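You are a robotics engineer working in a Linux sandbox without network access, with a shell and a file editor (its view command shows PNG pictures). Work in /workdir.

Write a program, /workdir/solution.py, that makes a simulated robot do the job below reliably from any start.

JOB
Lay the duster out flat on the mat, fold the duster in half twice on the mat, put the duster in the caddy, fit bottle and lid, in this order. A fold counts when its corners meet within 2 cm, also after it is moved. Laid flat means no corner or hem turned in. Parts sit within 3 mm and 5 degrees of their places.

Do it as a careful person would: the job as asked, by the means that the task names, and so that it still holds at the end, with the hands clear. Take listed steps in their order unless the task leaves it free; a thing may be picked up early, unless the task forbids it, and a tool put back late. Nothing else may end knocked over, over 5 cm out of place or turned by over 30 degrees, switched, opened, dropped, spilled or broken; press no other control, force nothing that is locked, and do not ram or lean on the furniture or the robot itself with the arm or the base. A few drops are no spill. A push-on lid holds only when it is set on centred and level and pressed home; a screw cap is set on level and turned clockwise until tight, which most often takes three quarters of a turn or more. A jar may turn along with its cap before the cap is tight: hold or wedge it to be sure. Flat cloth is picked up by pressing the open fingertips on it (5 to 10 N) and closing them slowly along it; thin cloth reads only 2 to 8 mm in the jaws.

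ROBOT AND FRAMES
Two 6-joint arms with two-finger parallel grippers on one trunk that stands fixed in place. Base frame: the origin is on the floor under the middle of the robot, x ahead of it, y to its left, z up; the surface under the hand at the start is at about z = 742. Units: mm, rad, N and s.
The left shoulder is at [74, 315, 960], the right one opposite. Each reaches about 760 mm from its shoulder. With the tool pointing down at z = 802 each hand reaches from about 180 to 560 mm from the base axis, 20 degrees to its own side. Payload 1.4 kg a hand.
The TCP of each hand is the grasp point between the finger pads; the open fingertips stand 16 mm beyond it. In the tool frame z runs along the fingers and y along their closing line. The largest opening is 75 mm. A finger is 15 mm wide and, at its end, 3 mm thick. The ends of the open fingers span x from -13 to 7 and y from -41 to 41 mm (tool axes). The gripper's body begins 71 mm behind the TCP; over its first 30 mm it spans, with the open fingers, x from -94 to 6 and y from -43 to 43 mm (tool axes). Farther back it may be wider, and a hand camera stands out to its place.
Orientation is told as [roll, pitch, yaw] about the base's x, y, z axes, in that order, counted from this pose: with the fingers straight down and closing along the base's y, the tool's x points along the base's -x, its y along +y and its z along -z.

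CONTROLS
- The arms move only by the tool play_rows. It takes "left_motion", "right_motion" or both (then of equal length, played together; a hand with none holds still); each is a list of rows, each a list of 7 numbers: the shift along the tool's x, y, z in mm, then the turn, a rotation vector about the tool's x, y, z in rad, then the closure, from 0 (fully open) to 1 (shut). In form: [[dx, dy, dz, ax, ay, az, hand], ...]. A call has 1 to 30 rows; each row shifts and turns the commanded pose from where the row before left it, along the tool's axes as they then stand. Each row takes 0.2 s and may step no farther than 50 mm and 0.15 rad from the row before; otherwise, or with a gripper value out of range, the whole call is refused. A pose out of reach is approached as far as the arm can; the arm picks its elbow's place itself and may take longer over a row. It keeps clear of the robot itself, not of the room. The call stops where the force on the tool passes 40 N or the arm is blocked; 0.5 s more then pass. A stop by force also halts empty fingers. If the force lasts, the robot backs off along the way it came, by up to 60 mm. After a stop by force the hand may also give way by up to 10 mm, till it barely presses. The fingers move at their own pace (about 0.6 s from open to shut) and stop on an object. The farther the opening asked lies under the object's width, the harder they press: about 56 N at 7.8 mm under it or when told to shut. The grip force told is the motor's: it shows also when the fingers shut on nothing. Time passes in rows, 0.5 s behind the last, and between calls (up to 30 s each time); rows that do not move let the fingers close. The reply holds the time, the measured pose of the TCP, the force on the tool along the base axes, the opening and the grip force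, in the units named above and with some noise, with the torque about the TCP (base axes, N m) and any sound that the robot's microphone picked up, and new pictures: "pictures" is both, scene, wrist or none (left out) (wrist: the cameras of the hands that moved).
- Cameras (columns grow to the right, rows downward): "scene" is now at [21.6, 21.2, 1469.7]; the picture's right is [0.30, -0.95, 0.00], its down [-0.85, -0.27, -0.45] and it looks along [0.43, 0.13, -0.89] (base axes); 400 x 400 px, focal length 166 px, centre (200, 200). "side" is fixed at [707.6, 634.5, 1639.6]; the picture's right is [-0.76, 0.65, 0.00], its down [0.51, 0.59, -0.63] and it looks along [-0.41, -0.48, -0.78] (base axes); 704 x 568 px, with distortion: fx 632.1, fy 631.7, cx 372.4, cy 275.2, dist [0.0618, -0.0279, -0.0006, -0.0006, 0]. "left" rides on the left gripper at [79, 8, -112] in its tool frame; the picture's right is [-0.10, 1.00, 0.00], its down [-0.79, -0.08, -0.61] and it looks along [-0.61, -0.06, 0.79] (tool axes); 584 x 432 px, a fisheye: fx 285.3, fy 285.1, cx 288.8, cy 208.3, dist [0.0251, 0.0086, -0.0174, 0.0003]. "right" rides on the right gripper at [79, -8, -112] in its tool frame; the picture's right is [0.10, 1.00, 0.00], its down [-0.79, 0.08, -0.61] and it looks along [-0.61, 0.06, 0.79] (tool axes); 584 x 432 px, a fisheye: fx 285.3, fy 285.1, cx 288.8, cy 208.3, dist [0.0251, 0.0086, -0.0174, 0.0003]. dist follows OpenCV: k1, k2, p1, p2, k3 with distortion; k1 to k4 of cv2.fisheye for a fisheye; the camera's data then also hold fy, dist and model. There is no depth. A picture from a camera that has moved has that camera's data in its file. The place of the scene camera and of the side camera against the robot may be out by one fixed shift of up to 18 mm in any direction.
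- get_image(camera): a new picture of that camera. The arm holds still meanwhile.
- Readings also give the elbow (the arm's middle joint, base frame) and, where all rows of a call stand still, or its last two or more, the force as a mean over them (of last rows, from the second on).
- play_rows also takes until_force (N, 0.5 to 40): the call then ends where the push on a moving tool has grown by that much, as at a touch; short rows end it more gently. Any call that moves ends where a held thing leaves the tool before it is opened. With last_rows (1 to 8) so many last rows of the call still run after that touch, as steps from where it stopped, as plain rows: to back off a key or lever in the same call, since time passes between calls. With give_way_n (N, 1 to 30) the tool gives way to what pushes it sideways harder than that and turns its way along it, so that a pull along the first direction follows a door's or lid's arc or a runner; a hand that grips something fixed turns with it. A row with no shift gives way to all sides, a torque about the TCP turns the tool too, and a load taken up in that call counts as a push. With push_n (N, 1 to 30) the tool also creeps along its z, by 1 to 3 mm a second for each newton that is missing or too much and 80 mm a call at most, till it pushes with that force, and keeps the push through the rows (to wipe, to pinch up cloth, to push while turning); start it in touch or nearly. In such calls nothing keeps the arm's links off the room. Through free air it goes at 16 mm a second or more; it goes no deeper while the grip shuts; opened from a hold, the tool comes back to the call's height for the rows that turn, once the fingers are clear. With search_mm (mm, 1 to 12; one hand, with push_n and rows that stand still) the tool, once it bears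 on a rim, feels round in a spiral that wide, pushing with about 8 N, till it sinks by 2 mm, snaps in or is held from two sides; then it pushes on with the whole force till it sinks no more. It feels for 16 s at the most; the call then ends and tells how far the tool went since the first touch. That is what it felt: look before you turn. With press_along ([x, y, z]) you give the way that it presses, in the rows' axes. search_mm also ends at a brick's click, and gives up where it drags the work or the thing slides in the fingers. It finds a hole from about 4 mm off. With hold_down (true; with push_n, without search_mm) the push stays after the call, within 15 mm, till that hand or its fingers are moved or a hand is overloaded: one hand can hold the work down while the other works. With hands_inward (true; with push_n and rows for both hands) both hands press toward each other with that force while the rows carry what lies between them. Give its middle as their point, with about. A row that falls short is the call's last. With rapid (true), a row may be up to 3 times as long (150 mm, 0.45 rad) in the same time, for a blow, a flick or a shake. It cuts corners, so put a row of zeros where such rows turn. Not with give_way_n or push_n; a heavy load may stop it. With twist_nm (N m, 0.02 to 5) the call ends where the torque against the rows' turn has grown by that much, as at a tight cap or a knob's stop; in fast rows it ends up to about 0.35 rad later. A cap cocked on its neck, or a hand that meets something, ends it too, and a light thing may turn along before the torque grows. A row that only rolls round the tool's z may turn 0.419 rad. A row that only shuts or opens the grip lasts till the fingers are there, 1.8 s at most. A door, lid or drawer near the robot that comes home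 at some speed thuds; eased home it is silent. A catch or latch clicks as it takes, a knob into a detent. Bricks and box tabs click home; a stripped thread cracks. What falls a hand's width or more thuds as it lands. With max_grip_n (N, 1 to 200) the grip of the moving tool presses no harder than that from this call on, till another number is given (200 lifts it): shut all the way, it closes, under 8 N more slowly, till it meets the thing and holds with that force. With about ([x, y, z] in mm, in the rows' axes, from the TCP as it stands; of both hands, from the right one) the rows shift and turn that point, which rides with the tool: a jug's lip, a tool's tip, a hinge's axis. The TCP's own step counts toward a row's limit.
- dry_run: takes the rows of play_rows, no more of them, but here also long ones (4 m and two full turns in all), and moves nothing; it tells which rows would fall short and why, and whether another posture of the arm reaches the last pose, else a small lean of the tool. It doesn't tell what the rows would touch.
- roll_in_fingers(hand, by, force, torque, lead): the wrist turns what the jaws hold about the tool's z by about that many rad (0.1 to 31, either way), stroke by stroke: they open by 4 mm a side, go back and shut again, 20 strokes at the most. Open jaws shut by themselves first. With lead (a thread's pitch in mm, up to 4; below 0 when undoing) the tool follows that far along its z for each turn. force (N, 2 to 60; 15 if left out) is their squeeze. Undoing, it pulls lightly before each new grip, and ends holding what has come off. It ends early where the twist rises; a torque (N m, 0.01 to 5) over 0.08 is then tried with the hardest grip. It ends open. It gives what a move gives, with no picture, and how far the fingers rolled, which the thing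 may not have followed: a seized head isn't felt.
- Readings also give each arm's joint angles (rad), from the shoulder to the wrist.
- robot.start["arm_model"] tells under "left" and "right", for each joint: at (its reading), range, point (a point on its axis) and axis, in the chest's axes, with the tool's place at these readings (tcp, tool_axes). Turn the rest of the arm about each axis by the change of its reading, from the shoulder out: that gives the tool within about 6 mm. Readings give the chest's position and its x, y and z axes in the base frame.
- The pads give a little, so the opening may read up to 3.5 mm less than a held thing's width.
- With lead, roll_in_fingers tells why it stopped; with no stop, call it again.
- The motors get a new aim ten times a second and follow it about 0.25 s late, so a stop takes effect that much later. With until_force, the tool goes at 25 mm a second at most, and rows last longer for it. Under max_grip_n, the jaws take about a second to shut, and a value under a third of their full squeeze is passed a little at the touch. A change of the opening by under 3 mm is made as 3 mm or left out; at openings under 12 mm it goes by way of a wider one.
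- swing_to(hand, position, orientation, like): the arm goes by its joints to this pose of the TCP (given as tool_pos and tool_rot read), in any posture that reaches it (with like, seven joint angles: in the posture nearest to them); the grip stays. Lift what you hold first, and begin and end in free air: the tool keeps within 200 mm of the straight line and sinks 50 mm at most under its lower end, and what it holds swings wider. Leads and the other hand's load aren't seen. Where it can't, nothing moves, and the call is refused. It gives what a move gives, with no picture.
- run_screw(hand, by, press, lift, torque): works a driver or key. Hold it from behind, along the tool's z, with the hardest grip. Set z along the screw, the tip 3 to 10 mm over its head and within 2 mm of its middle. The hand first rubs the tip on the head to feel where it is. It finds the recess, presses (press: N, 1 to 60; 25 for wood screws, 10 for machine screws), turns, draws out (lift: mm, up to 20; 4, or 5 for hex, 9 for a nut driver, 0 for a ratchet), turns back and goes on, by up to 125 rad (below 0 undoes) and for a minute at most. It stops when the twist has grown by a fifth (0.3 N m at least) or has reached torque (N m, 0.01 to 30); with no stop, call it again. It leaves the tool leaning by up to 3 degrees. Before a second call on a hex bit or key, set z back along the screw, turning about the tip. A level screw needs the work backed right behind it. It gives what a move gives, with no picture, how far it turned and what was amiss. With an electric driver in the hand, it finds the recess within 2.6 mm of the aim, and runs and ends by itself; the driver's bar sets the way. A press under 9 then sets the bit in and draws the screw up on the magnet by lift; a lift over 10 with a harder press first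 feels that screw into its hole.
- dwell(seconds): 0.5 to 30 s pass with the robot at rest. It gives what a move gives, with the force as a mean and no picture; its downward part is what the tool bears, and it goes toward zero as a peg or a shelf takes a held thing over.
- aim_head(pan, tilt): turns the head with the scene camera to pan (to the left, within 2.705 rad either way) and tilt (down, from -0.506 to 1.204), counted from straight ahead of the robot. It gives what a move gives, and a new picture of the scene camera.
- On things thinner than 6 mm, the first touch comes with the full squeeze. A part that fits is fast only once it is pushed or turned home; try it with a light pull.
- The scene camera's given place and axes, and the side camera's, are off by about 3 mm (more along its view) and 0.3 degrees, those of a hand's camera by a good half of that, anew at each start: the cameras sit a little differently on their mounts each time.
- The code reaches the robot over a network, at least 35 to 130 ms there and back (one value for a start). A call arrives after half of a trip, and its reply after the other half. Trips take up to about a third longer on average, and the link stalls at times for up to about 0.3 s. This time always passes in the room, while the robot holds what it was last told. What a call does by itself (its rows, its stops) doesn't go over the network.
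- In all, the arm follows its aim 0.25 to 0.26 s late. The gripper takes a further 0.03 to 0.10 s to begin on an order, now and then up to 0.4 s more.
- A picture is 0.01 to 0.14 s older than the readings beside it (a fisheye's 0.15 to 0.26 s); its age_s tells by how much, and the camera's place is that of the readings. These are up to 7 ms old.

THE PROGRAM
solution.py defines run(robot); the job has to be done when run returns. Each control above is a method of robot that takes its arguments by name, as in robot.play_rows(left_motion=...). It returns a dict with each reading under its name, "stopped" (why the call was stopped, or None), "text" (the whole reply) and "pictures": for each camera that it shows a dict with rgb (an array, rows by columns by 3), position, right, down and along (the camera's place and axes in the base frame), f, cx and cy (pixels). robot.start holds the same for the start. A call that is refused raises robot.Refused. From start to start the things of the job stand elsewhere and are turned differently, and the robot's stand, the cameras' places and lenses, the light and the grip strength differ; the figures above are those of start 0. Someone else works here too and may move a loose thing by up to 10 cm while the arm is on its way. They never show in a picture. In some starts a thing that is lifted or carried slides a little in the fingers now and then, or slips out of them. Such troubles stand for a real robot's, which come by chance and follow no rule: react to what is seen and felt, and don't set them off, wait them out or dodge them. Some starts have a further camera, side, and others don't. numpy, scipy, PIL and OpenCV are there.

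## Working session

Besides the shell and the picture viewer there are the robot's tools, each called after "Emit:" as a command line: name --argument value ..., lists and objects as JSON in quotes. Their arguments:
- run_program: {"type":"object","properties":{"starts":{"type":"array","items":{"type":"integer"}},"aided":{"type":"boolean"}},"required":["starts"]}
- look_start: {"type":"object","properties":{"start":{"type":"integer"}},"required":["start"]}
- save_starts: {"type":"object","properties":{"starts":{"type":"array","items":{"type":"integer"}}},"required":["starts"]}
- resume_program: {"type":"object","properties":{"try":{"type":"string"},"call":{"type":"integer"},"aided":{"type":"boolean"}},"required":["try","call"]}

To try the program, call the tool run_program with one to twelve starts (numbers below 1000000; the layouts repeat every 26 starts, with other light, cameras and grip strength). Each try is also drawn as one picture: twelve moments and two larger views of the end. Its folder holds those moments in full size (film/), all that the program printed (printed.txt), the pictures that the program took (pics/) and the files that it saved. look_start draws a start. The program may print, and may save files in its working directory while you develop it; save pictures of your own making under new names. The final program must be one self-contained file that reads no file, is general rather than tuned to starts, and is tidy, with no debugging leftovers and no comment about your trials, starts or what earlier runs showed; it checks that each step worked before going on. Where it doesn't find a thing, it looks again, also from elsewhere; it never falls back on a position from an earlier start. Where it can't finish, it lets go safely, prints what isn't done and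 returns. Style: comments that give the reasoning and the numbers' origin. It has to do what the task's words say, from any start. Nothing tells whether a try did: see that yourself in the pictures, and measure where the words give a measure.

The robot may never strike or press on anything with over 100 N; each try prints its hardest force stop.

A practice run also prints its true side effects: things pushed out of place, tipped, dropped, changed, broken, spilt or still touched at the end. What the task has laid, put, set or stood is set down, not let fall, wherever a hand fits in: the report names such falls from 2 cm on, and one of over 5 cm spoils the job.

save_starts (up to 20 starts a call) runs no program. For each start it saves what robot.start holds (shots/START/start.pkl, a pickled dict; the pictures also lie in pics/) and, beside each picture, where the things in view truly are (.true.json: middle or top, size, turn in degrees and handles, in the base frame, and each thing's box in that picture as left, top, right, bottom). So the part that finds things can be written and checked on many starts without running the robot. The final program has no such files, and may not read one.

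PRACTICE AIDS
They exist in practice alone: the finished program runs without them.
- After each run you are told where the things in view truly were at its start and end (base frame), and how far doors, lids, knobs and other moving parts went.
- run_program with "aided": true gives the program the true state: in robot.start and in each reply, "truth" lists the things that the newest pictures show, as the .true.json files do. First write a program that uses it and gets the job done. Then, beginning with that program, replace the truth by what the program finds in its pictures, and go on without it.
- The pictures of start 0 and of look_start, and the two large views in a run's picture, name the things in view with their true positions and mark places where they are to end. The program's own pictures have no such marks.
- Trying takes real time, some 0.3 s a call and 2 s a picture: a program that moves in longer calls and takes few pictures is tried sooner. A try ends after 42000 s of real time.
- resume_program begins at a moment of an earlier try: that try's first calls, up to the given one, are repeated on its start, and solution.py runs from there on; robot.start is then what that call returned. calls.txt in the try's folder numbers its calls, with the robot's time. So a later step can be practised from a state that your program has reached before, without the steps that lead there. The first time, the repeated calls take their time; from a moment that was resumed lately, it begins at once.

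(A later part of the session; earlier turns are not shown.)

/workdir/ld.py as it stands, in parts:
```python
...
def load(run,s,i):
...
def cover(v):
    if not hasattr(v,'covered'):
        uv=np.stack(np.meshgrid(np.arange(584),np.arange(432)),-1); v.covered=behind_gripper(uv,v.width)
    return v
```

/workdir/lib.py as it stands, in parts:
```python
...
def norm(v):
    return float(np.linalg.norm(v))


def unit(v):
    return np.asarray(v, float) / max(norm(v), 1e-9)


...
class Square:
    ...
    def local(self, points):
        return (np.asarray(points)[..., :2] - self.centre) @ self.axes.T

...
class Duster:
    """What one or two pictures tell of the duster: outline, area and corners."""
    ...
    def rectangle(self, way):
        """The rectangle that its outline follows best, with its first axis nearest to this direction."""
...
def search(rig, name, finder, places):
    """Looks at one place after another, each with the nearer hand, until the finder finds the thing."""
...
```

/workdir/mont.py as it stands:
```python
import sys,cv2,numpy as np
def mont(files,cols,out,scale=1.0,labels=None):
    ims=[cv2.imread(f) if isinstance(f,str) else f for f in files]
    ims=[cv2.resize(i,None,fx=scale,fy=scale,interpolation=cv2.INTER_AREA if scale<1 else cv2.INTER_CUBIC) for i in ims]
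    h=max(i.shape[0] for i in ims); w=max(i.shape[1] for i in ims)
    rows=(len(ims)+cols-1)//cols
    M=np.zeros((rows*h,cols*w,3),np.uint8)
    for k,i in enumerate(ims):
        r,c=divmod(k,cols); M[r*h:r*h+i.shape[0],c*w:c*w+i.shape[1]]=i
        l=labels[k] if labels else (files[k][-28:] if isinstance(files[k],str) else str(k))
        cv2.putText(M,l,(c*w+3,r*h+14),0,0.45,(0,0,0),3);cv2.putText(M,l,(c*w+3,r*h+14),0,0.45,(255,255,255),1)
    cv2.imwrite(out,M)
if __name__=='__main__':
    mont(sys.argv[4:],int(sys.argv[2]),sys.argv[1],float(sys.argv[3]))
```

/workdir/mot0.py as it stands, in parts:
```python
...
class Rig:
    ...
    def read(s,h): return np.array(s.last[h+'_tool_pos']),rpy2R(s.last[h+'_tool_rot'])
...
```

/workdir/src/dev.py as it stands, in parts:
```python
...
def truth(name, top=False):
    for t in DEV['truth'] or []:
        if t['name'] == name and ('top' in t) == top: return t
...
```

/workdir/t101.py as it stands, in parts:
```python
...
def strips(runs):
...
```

```bash
cd /workdir; sed -n '/STATE 2_314/,$p' runs/056_start116/dev.txt | grep -E "view|tips" | cut -c1-140 | head -30; python3 pv.py 056 6 116,121,112,117 'near|find|gather|side' 'STATE 2_' 6 300
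```

```text
[315 679s] view 65 before_side   [[308, 158, 751], [302, 156, 744], [308, 153, 744], [309, 152, 743]] 0.26
[315 679s] PK before (along,left,z) [[-3, -8, 1], [-1, -1, 1], [-6, -2, 8]] at [-134.5  349.5  745.5] max 10.05 open 0.26 top 760.00 tips [3
[317 684s] view 66 gather_edge right 315 [-0.2 -0.2 -0.4 -0.1 -0.  -0. ] [[308, 158, 751], [302, 156, 744], [308, 153, 744], [309, 152, 743]
[323 692s] view 67 near right 0 [0. 0. 0. 0. 0. 0.] [[308, 159, 751], [302, 156, 744], [308, 153, 744], [309, 153, 743]] 0.21
[323 692s]   tips right [372.5  49.4 749.5] w 11.10
[324 692s] view 68 shut_side   [[308, 159, 751], [302, 156, 744], [308, 153, 744], [309, 153, 743]] 0.21
[324 692s] PK shut (along,left,z) [[-2, -7, 1], [0, -1, 1], [-6, -2, 8]] at [-134.5  350.   745.5] max 10.05 open 0.21 top 773.00 tips [372.
[328 702s] view 69 near right 0 [0. 0. 0. 0. 0. 0.] [[297, 146, 751], [291, 144, 744], [298, 142, 745], [307, 153, 743]] 0.22
[328 702s]   tips right [361.   35.7 756.1] w 10.50
[329 702s] view 70 held_side   [[297, 146, 751], [291, 144, 744], [298, 142, 745], [307, 153, 743]] 0.22
[329 702s] PK held (along,left,z) [[11, -14, 1], [12, -7, 2], [8, -9, 8]] at [-143.   341.   745.8] max 18.38 open 0.22 top 777.00 tips [361
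[331 709s] view 71 entry_side   [[347, -53, 743], [346, -57, 743], [366, 22, 745], [377, 39, 743]] 0.22
[331 709s] PK entry (along,left,z) [[96, -31, 0], [17, -11, 2], [92, -30, 0]] at [-82.5 182.4 743.5] max 100.88 open 0.22 top 833.00 tips [4
[333 714s] view 72 near right 0 [0. 0. 0. 0. 0. 0.] [[364, -128, 749], [370, -125, 745], [452, -51, 772], [491, -35, 774]] 0.26
[333 714s]   tips right [ 453.2 -219.5  760.4] w 10.50
[334 714s] view 73 inside_side   [[364, -128, 749], [370, -125, 745], [452, -52, 771], [490, -35, 773]] 0.26
[334 714s] PK inside (along,left,z) [[90, -120, -28], [17, -38, -2], [93, -126, -24]] at [-22.6 109.6 759.5] max 158.43 open 0.26 top 821.00
[338 722s] view 74 look_at right 119 [-0.5  0.2 -0.2 -0.   0.1  0. ] [[363, -128, 749], [370, -124, 745], [452, -51, 771], [490, -35, 774]] 
[339 722s] view 75 free_side   [[363, -128, 749], [370, -124, 745], [452, -51, 771], [490, -35, 774]] 0.29
[339 722s] PK free (along,left,z) [[89, -120, -29], [16, -38, -3], [93, -127, -25]] at [-22.9 110.1 759.8] max 159.38 open 0.29 top 822.00 t
[341 726s] view 76 look_at right 224 [-0.5 -0.3 -0.4 -0.1  0.1 -0.1] [[363, -128, 749], [370, -124, 745], [452, -51, 771], [490, -35, 774]] 
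[343 729s] view 77 look_at right 92 [-0.  -0.6 -0.2 -0.1  0.1 -0.1] [[363, -128, 749], [370, -124, 745], [452, -51, 771], [490, -35, 774]] 0
```

View /workdir/v/a.png

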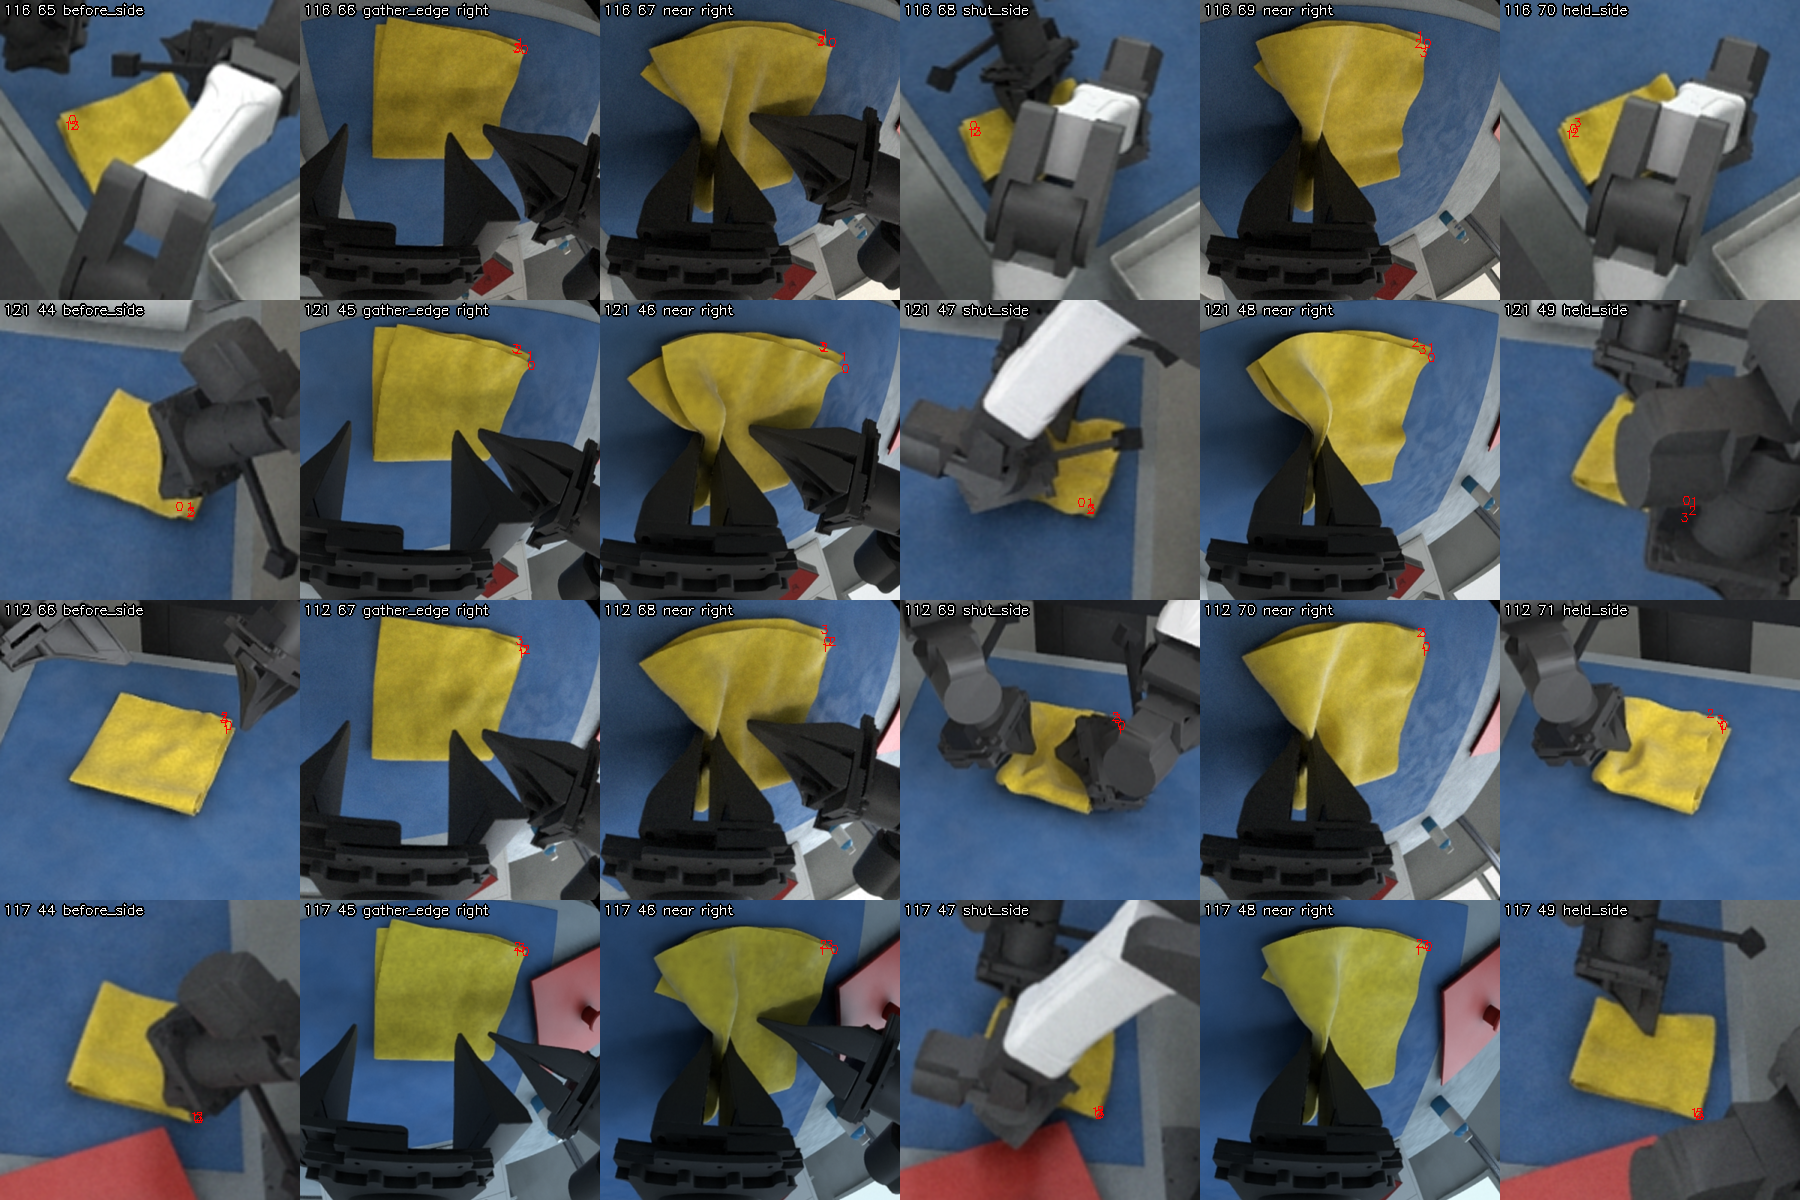

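```bash
cd /workdir; python3 - <<'E'
import cv2
from mont import mont
ims=[cv2.imread(f'runs/056_start116/views/{i:03d}.png') for i in (66,67,69,71,72,74)]
ims=[cv2.resize(i,(584,432)) for i in ims]
mont(ims,3,'v/a.png',1.0,[str(i) for i in (66,67,69,71,72,74)])
E
grep -h -E "PK (shut|held|entry|inside|after)" runs/05[0-6]_start*/dev.txt -H | awk '{print}' | sed -E 's/runs\///; s/\/dev.txt//; s/\(along,left,z\)//; s/at \[[^]]*\]//; s/open.*tips \[[^]]*\]//' | grep -E "shut|inside" | cut -c1-130 | tail -70
```

```text
050_start74:[367 776s] PK shut  [[-10, 3, 3], [-23, 24, 0], [-16, 11, 5]]  max 32.89  w 6.70
050_start74:[378 796s] PK inside  [[6, -10, 3], [-4, 5, 6], [4, -3, 9]]  max 18.28  w 6.00
050_start75:[393 812s] PK shut  [[5, -16, 0], [0, 12, 10], [16, 0, 15]]  max 30.68  w 6.00
050_start75:[404 831s] PK inside  [[8, -16, 0], [-3, 10, 3], [11, 1, 17]]  max 28.39  w 4.30
050_start77:[320 667s] PK shut  [[2, -4, 1], [7, -20, 3], [-5, -3, 7]]  max 21.59  w 6.50
050_start77:[331 687s] PK inside  [[2, -4, 0], [5, -19, 2], [0, -6, 6]]  max 19.75  w 6.30
050_start79:[244 501s] PK shut  [[-16, 22, 1], [-11, 20, 0], [-11, 8, 11]]  max 27.18  w 6.20
050_start79:[254 519s] PK inside  [[-17, 23, 0], [-18, 28, -2], [-15, 8, 13]]  max 33.35  w 6.00
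050_start84:[250 552s] PK shut  [[9, -1, 12], [3, 3, 14], [4, 24, 20]]  max 31.70  w 6.40
050_start84:[261 571s] PK inside  [[20, -5, 9], [10, 4, 16], [13, 19, 22]]  max 31.84  w 5.20
052_start89:[286 615s] PK shut  [[4, -5, 1], [-8, 11, 2], [-2, 8, 5]]  max 19.75  w 8.80
052_start89:[297 633s] PK inside  [[50, -22, 2], [5, 4, 0], [70, -18, 6]]  max 72.53  w 8.80
052_start90:[209 428s] PK shut  [[-13, -18, -2], [-14, -16, 3], [-16, -11, 6]]  max 22.02  w 6.30
052_start90:[219 445s] PK inside  [[7, -19, 0], [7, -20, 3], [4, -13, 6]]  max 21.40  w 6.10
052_start91:[255 540s] PK shut  [[-8, 1, 5], [-19, 11, 10], [-14, -1, 17]]  max 24.19  w 6.90
052_start91:[266 560s] PK inside  [[8, -3, 2], [-2, 10, 14], [-2, 0, 3]]  max 20.32  w 6.60
052_start92:[219 449s] PK shut  [[-5, -2, 1], [0, -2, 3], [-3, 1, 5]]  max 6.16  w 7.00
052_start92:[230 469s] PK inside  [[4, -6, 0], [9, -6, 4], [8, -7, 6]]  max 12.21  w 4.20
052_start93:[263 560s] PK shut  [[-5, 9, 5], [6, -5, 7], [6, 21, 10]]  max 25.67  w 7.50
052_start93:[274 578s] PK inside  [[16, 1, 5], [23, -7, 8], [18, 21, 10]]  max 29.41  w 6.80
052_start95:[191 397s] PK shut  [[-6, 12, 0], [16, 9, 0], [-4, 11, 8]]  max 21.84  w 7.50
052_start95:[202 415s] PK inside  [[-5, 7, -2], [-2, 21, -2], [-8, 12, 8]]  max 21.19  w 7.00
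052_start96:[192 398s] PK shut  [[-5, -5, 3], [-1, -7, 5], [0, -4, 8]]  max 9.00  w 5.90
052_start96:[203 418s] PK inside  [[14, -17, 2], [16, -20, 4], [25, -22, 7]]  max 34.03  w 3.60
052_start96:[439 858s] PK shut  [[0, -1, 1], [8, -14, 10], [-1, -2, 13]]  max 18.71  w 8.10
052_start96:[450 878s] PK inside  [[-29, -36, -27], [-6, -59, -30], [7, -53, -22]]  max 66.46  w 7.70
052_start97:[236 498s] PK shut  [[1, 1, 2], [9, 1, 8], [-3, 12, 9]]  max 15.84  w 9.00
052_start97:[247 519s] PK inside  [[14, 0, 0], [21, -1, 5], [17, 10, 7]]  max 21.61  w 5.30
053_start103:[257 523s] PK shut  [[7, 12, 10], [3, -3, 12], [-4, 9, 19]]  max 21.56  w 6.90
053_start103:[268 544s] PK inside  [[14, 8, 8], [7, -7, 9], [0, 6, 15]]  max 18.00  w 6.60
053_start104:[263 527s] PK shut  [[-2, 2, 1], [-4, 2, 3], [-4, 17, 14]]  max 22.05  w 6.80
053_start104:[273 546s] PK inside  [[3, -3, 0], [5, -4, 2], [5, 15, 15]]  max 23.52  w 4.40
053_start105:[273 575s] PK shut  [[-6, 9, -1], [-6, 11, 1], [4, 25, 5]]  max 26.12  w 4.70
053_start105:[284 594s] PK inside  [[-22, 13, -1], [-16, 11, 8], [4, 28, 5]]  max 30.61  w 4.40
053_start106:[290 592s] PK shut  [[-4, 1, 1], [-1, 3, 10], [-7, 7, 9]]  max 13.67  w 6.00
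053_start106:[301 612s] PK inside  [[6, -16, -1], [9, -12, 10], [3, -10, 11]]  max 18.03  w 5.00
053_start107:[256 540s] PK shut  [[-15, 10, 0], [-11, 13, 2], [-16, 15, 8]]  max 23.60  w 5.00
053_start107:[267 561s] PK inside  [[-28, 14, 0], [-6, 12, 1], [-12, 13, 9]]  max 31.30  w 4.70
053_start108:[272 549s] PK shut  [[0, -1, 2], [-1, 3, 3], [-4, 8, 5]]  max 10.63  w 5.50
053_start108:[283 570s] PK inside  [[3, -4, 0], [2, -2, 3], [-3, 4, 5]]  max 11.18  w 5.10
053_start109:[214 421s] PK shut  [[-2, 3, 3], [-4, 16, 5], [2, 1, 7]]  max 16.79  w 8.90
053_start109:[224 442s] PK inside  [[-1, 2, 3], [-7, 18, 3], [2, -2, 7]]  max 22.29  w 7.80
056_start111:[226 442s] PK shut  [[-1, -4, 7], [1, -4, 8], [-1, -2, 10]]  max 10.25  w 6.30
056_start111:[236 460s] PK inside  [[5, -10, 6], [7, -10, 10], [4, -6, 10]]  max 15.78  w 5.10
056_start112:[343 716s] PK shut  [[8, -14, 1], [1, -5, 1], [9, -7, 12]]  max 16.49  w 6.50
056_start112:[353 734s] PK inside  [[9, -12, -1], [4, -7, -1], [20, -7, 10]]  max 23.43  w 6.00
056_start113:[291 587s] PK shut  [[1, -2, 1], [-1, -8, 2], [-5, 4, 8]]  max 14.46  w 7.60
056_start113:[301 605s] PK inside  [[5, -8, 0], [3, -14, 3], [-1, -6, 8]]  max 14.63  w 7.30
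056_start115:[349 729s] PK shut  [[-7, -23, 1], [-10, -16, 3], [-9, -18, 8]]  max 24.10  w 4.80
056_start116:[324 692s] PK shut  [[-2, -7, 1], [0, -1, 1], [-6, -2, 8]]  max 10.05  w 11.10
056_start116:[334 714s] PK inside  [[90, -120, -28], [17, -38, -2], [93, -126, -24]]  max 158.43  w 10.50
056_start117:[186 397s] PK shut  [[2, -5, 1], [-3, -6, 3], [-6, -3, 6]]  max 9.90  w 6.50
056_start117:[197 418s] PK inside  [[5, -9, 1], [1, -13, 3], [0, -13, 6]]  max 14.32  w 6.20
056_start118:[322 680s] PK shut  [[5, -6, 2], [-1, -2, 2], [-2, 3, 11]]  max 14.07  w 6.50
056_start118:[332 699s] PK inside  [[3, -7, 2], [1, -4, 1], [-1, -1, 8]]  max 9.38  w 6.30
056_start119:[332 682s] PK shut  [[-1, 1, 3], [8, -22, 5], [0, -8, 6]]  max 24.60  w 7.80
056_start119:[343 700s] PK inside  [[8, -9, -2], [23, -30, 2], [17, -25, 2]]  max 37.85  w 5.10
056_start120:[333 714s] PK shut  [[2, -4, 1], [27, 25, 5], [-5, 15, 15]]  max 38.48  w 7.20
056_start120:[344 734s] PK inside  [[18, -11, 2], [45, 16, 4], [15, -1, 17]]  max 47.93  w 4.80
056_start121:[189 394s] PK shut  [[-2, 0, 1], [-7, 1, 18], [-12, 10, 19]]  max 24.72  w 8.10
056_start121:[200 414s] PK inside  [[24, -10, 0], [23, -11, 15], [20, -6, 17]]  max 29.58  w 4.40
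```

View /workdir/v/a.png

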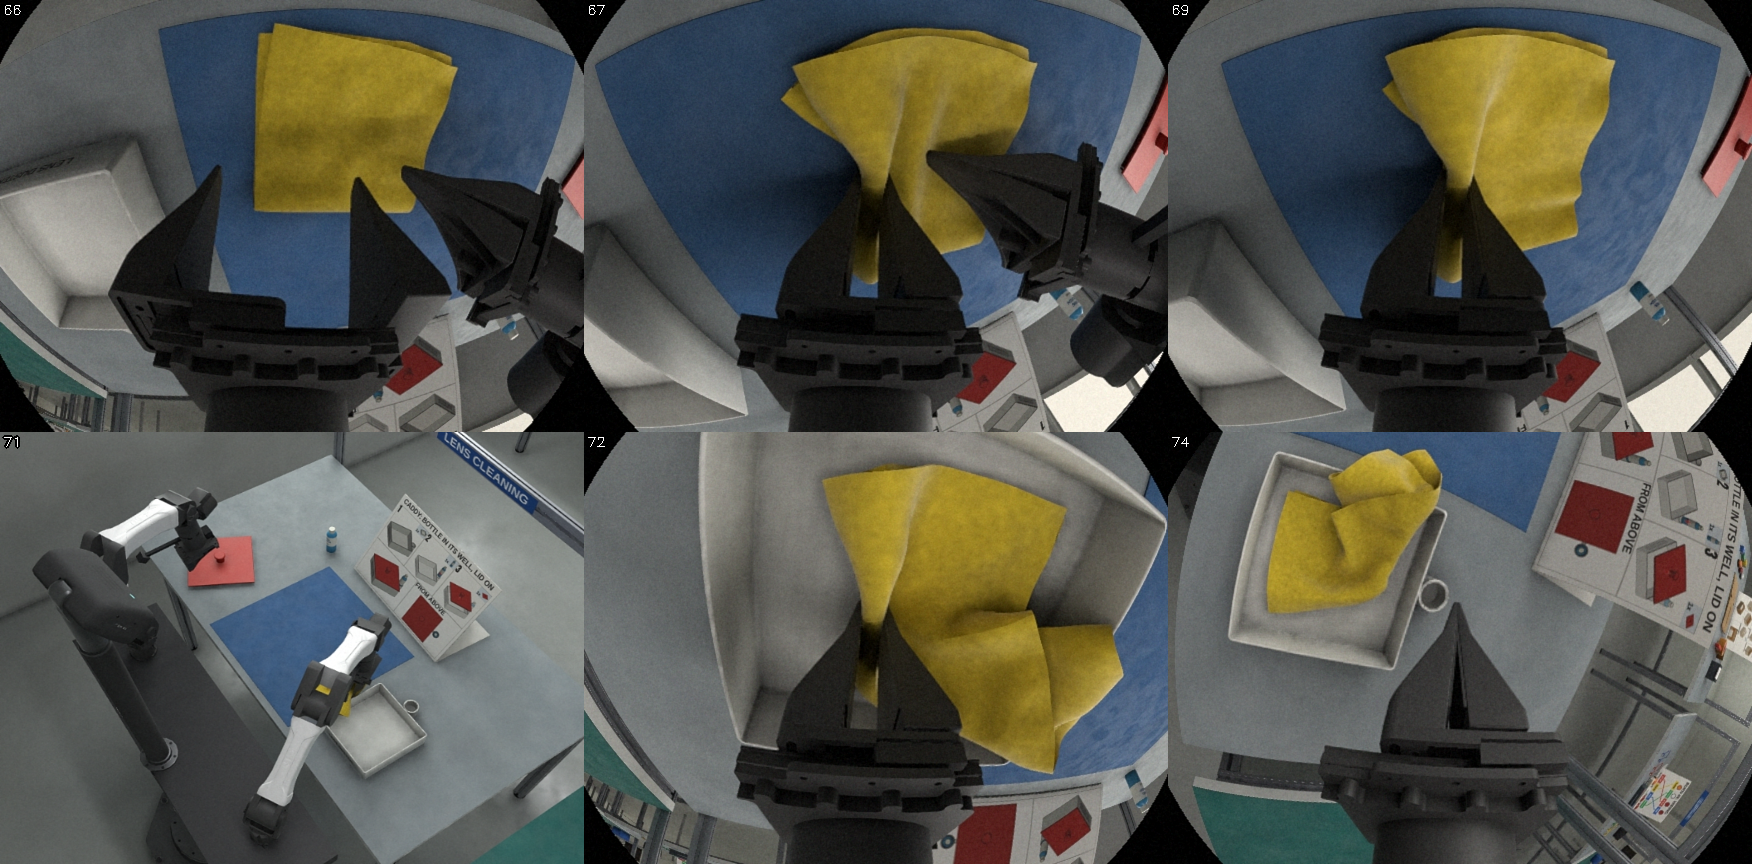

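```bash
cd /workdir; cat > t120.py <<'E'
import sys,re,glob,pickle
from t101 import *
rows=[]
for v in strips(['047','050','052','053','056']):
    vs=[cover(load(v.run,v.s,i)) for i in v.ids]
    log=open(f'runs/{v.run}_start{v.s}/dev.txt').read()
    c=np.array(v.truth['duster']['centre'])[:2]+v.off[:2]
    try: d=Duster(vs,c)
    except Exception as e: print(v.name,e); continue
    m=re.search(r'view %d .*?AT before.*? A \[\[.*?\]\]'%v.ids[-1],log,re.S)
    far=c+140*unit(np.array([-v.way[1],v.way[0]]))*np.sign(-v.way[1])+55*v.way
    full=d.border.copy()
    d.border=d.border[np.linalg.norm(d.border-far,axis=1)>70]
    box=d.rectangle(v.way)
    loc=box.local(d.border); C=np.c_[box.local(v.C[:,:2]),v.C[:,2]-742]
    o=np.argsort(C[:,1]*np.sign(box.axes[1][0]))
    rows.append(dict(name=v.run+' '+v.name,box=box,border=d.border,C=v.C,ids=v.ids,run=v.run,s=v.s,near=norm(v.C[o[0]]-v.C[o[1]]),far=norm(v.C[o[2]]-v.C[o[3]]),Cl=C[o]))
pickle.dump(rows,open('strips.pkl','wb')); print(len(rows))
E
python3 t120.py; cat > t121.py <<'E'
from ld import *
rows=pickle.load(open('strips.pkl','rb'))
for r in sorted(rows,key=lambda r:max(r['near'],r['far'])):
    b=r['box']; l=b.local(r['border']); s=np.sign(b.axes[1][0]); l=l*(1,s)  # x toward fold, y toward far
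    w,h=b.half
    op=l[(l[:,0]<-w+45)]; cl=l[(l[:,0]>w-45)]
    Lopen=op[:,1].max()-op[:,1].min()
    def width(y0,y1):
        q=l[(l[:,1]>y0)&(l[:,1]<y1)]; return q[:,0].max()-q[:,0].min()
    cut=[np.min((l[:,0]-op[(op[:,1]*g>h-70)][:,0].min())+(np.max(g*op[:,1])-g*l[:,1])) for g in (-1,1)]
    print('%-14s near %3.0f far %3.0f | size %3.0f %3.0f Lopen %3.0f wnear %3.0f wmid %3.0f openfar %3.0f cut %2.0f %2.0f'%(r['name'],r['near'],r['far'],2*w,2*h,Lopen,width(-h,-h+50),width(-25,25),-op[op[:,1]>h-50][:,0].min()-w,*cut), (r['Cl'][1]-r['Cl'][0]).round().astype(int),(r['Cl'][3]-r['Cl'][2]).round().astype(int))
E
python3 t121.py
```

```text
58
056 121 29     near   3 far   1 | size 147 297 Lopen 299 wnear 152 wmid 150 openfar  -3 cut  9 10 [-3  0  0] [0 1 1]
050 82 38      near   4 far   2 | size 145 296 Lopen 297 wnear 149 wmid 146 openfar  -0 cut  8  5 [-2  3  0] [1 2 0]
053 109 35     near   4 far   2 | size 145 298 Lopen 303 wnear 147 wmid 147 openfar   5 cut  7 19 [-1  3  2] [ 2  0 -1]
052 97 38      near   4 far   4 | size 147 301 Lopen 304 wnear 149 wmid 149 openfar  -2 cut 12  6 [3 2 2] [ 0  0 -4]
047 73 86      near   5 far   4 | size 147 296 Lopen 299 wnear 150 wmid 148 openfar  -1 cut  4 10 [ 4  2 -2] [-3  3 -2]
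052 96 81      near   3 far   5 | size 140 298 Lopen 298 wnear 147 wmid 144 openfar  -1 cut  6 10 [0 2 2] [2 5 0]
056 118 46     near   2 far   6 | size 144 293 Lopen 298 wnear 150 wmid 146 openfar  -3 cut  5  7 [ 0  1 -2] [ 2  2 -5]
056 119 54     near   6 far   2 | size 147 295 Lopen 301 wnear 151 wmid 149 openfar  -1 cut  4  6 [-2  2  5] [2 1 0]
053 101 53     near   6 far   5 | size 146 300 Lopen 304 wnear 149 wmid 147 openfar  -2 cut  6  6 [-3  5  3] [3 1 4]
052 92 31      near   6 far   5 | size 150 298 Lopen 302 wnear 153 wmid 152 openfar  -1 cut  8  5 [6 3 0] [ 0  4 -2]
053 104 39     near   3 far   6 | size 147 297 Lopen 302 wnear 151 wmid 149 openfar  -3 cut  8  7 [-2  2  1] [-2  1  6]
056 116 50     near   2 far   6 | size 147 299 Lopen 300 wnear 151 wmid 146 openfar  12 cut  4 14 [ 2  0 -1] [ 0  6 -2]
053 108 40     near   2 far   7 | size 147 301 Lopen 303 wnear 148 wmid 150 openfar  -1 cut  9  8 [0 0 2] [ 6  3 -2]
053 106 45     near   6 far   7 | size 148 300 Lopen 301 wnear 149 wmid 150 openfar  -0 cut  4 11 [ 4  4 -1] [2 6 0]
047 65 54      near   4 far   7 | size 147 300 Lopen 303 wnear 148 wmid 149 openfar  -1 cut  7  6 [ 1  3 -2] [ 1  7 -2]
056 117 29     near   6 far   9 | size 147 298 Lopen 301 wnear 150 wmid 150 openfar  -3 cut  7 16 [-1  6 -2] [ 2  8 -1]
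056 111 34     near   9 far   7 | size 147 297 Lopen 302 wnear 149 wmid 148 openfar  -0 cut  3 11 [ 1  4 -8] [ 1  6 -2]
052 94 70      near   9 far   2 | size 146 301 Lopen 303 wnear 149 wmid 151 openfar  -1 cut  6  8 [ 2  1 -9] [2 1 0]
050 77 48      near  10 far   9 | size 145 305 Lopen 307 wnear 147 wmid 148 openfar  -1 cut 13  6 [-5  8  1] [-3  8 -4]
053 102 35     near   6 far  10 | size 147 298 Lopen 300 wnear 148 wmid 148 openfar  19 cut  5 27 [ 1  5 -2] [ 0  7 -7]
052 96 27      near  10 far   4 | size 149 298 Lopen 301 wnear 152 wmid 150 openfar  -0 cut  5 11 [ 5  8 -4] [3 3 0]
047 66 25      near  11 far  11 | size 147 298 Lopen 304 wnear 152 wmid 153 openfar  -2 cut 10  5 [-5 10  1] [1 9 7]
053 98 51      near  12 far   9 | size 147 299 Lopen 301 wnear 152 wmid 148 openfar  -0 cut 11  6 [-5 10  2] [3 8 4]
050 79 33      near   9 far  12 | size 146 301 Lopen 304 wnear 146 wmid 149 openfar  -0 cut  8  7 [-1  9  0] [ 2 10 -7]
047 64 26      near  11 far  12 | size 140 299 Lopen 301 wnear 152 wmid 142 openfar  -7 cut  5  8 [-2 11  0] [-8  9  1]
047 67 85      near   6 far  12 | size 146 295 Lopen 298 wnear 151 wmid 149 openfar  -1 cut  7 11 [-2  6  1] [-10   4   6]
053 107 36     near   3 far  12 | size 147 297 Lopen 300 wnear 149 wmid 149 openfar  -1 cut  5  7 [2 2 2] [ 3  0 12]
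050 80 31      near  13 far   7 | size 145 298 Lopen 300 wnear 146 wmid 148 openfar  11 cut  5 18 [ 2 12 -2] [ 1  6 -3]
056 113 43     near   3 far  13 | size 149 300 Lopen 300 wnear 150 wmid 152 openfar  -1 cut  6 13 [ 0  3 -1] [10  8 -2]
047 72 32      near  14 far   7 | size 145 297 Lopen 301 wnear 149 wmid 146 openfar  -3 cut  9 12 [-5  9 10] [ 3  6 -2]
052 93 42      near  15 far   4 | size 140 295 Lopen 301 wnear 149 wmid 142 openfar  -4 cut 10 16 [-7 12  6] [1 3 0]
047 64 43      near   6 far  15 | size 144 295 Lopen 299 wnear 151 wmid 147 openfar  -9 cut  4  9 [-2  6  1] [-14   5   0]
052 89 44      near  15 far  14 | size 146 296 Lopen 304 wnear 149 wmid 146 openfar   0 cut 11 10 [-9 12  1] [10  5  9]
050 80 79      near   9 far  16 | size 146 295 Lopen 298 wnear 147 wmid 149 openfar   0 cut 12  3 [-7  6  0] [ -6   2 -14]
047 62 45      near  16 far  11 | size 141 302 Lopen 307 wnear 146 wmid 143 openfar  -0 cut  5 10 [10 13  2] [7 8 3]
050 75 60      near  10 far  17 | size 144 300 Lopen 303 wnear 145 wmid 149 openfar  -0 cut  6  6 [ 0 10 -2] [ 0 16 -4]
047 63 49      near   7 far  17 | size 148 300 Lopen 302 wnear 150 wmid 149 openfar  -0 cut  3  6 [ 2  1 -7] [ -3  11 -13]
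050 84 35      near  17 far   3 | size 146 298 Lopen 299 wnear 150 wmid 147 openfar  -2 cut  7  6 [ 6  3 16] [-2  1 -2]
052 87 64      near   5 far  18 | size 147 302 Lopen 306 wnear 150 wmid 148 openfar  -1 cut  8  9 [ 2  4 -1] [  5  10 -14]
056 110 57     near  18 far  19 | size 146 302 Lopen 308 wnear 149 wmid 147 openfar  -0 cut 18  7 [-13  12   0] [ 2 17 -9]
053 103 40     near  19 far   8 | size 145 300 Lopen 302 wnear 150 wmid 146 openfar  -1 cut 10 11 [ 7 12 13] [7 3 4]
047 73 45      near   9 far  20 | size 138 302 Lopen 308 wnear 149 wmid 139 openfar  -4 cut  7 22 [-5  7  0] [17  3 10]
050 78 35      near  13 far  21 | size 146 303 Lopen 308 wnear 149 wmid 146 openfar   1 cut  8 18 [-3 13  3] [14 15  1]
053 105 41     near  13 far  21 | size 145 296 Lopen 302 wnear 148 wmid 147 openfar  -4 cut  6 10 [-1  5 12] [-12  14   9]
050 74 55      near  15 far  21 | size 147 306 Lopen 313 wnear 150 wmid 149 openfar  -2 cut  4 17 [ 2 13 -7] [13 17  1]
050 78 78      near  22 far  10 | size 147 302 Lopen 308 wnear 149 wmid 149 openfar   2 cut 13  9 [-14  13  11] [ 3 10 -1]
052 90 32      near  22 far   3 | size 146 300 Lopen 305 wnear 150 wmid 149 openfar  -1 cut 11  8 [17 15 -1] [ 2  2 -1]
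047 69 39      near  23 far   9 | size 147 303 Lopen 306 wnear 149 wmid 148 openfar   5 cut  6 14 [ 4 14 18] [4 6 6]
047 70 27      near  25 far  16 | size 148 298 Lopen 303 wnear 151 wmid 150 openfar  -1 cut  9  4 [15 20  2] [ -5  10 -11]
056 112 51     near   6 far  27 | size 147 297 Lopen 303 wnear 151 wmid 150 openfar  -3 cut  4  9 [ 0  5 -4] [ -8  13 -22]
056 115 51     near  29 far  17 | size 146 305 Lopen 310 wnear 155 wmid 146 openfar  -2 cut 22  7 [-4 28 -5] [ 3 15 -8]
050 85 46      near  29 far   6 | size 147 299 Lopen 302 wnear 156 wmid 149 openfar  -0 cut  8  7 [-29   4   2] [3 5 0]
052 91 39      near  10 far  30 | size 148 301 Lopen 303 wnear 151 wmid 149 openfar  -2 cut  3  7 [ 8  5 -4] [ 25  11 -12]
052 95 29      near  31 far   7 | size 147 290 Lopen 298 wnear 151 wmid 151 openfar  -1 cut  9  4 [-31   4   0] [-1  1 -7]
047 67 27      near  18 far  32 | size 140 292 Lopen 306 wnear 150 wmid 142 openfar  -6 cut  6 35 [-3 18  2] [14 27 -8]
056 120 51     near   4 far  34 | size 147 299 Lopen 303 wnear 149 wmid 149 openfar  -0 cut  8  8 [-1  4 -1] [-20  27   3]
047 69 84      near  26 far  41 | size 143 305 Lopen 312 wnear 151 wmid 142 openfar  26 cut  5  5 [ 5 20 16] [40  4  0]
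052 86 36      near  41 far  11 | size 149 300 Lopen 305 wnear 150 wmid 151 openfar   0 cut 20  4 [-39  12  -6] [ 0 11  1]
```

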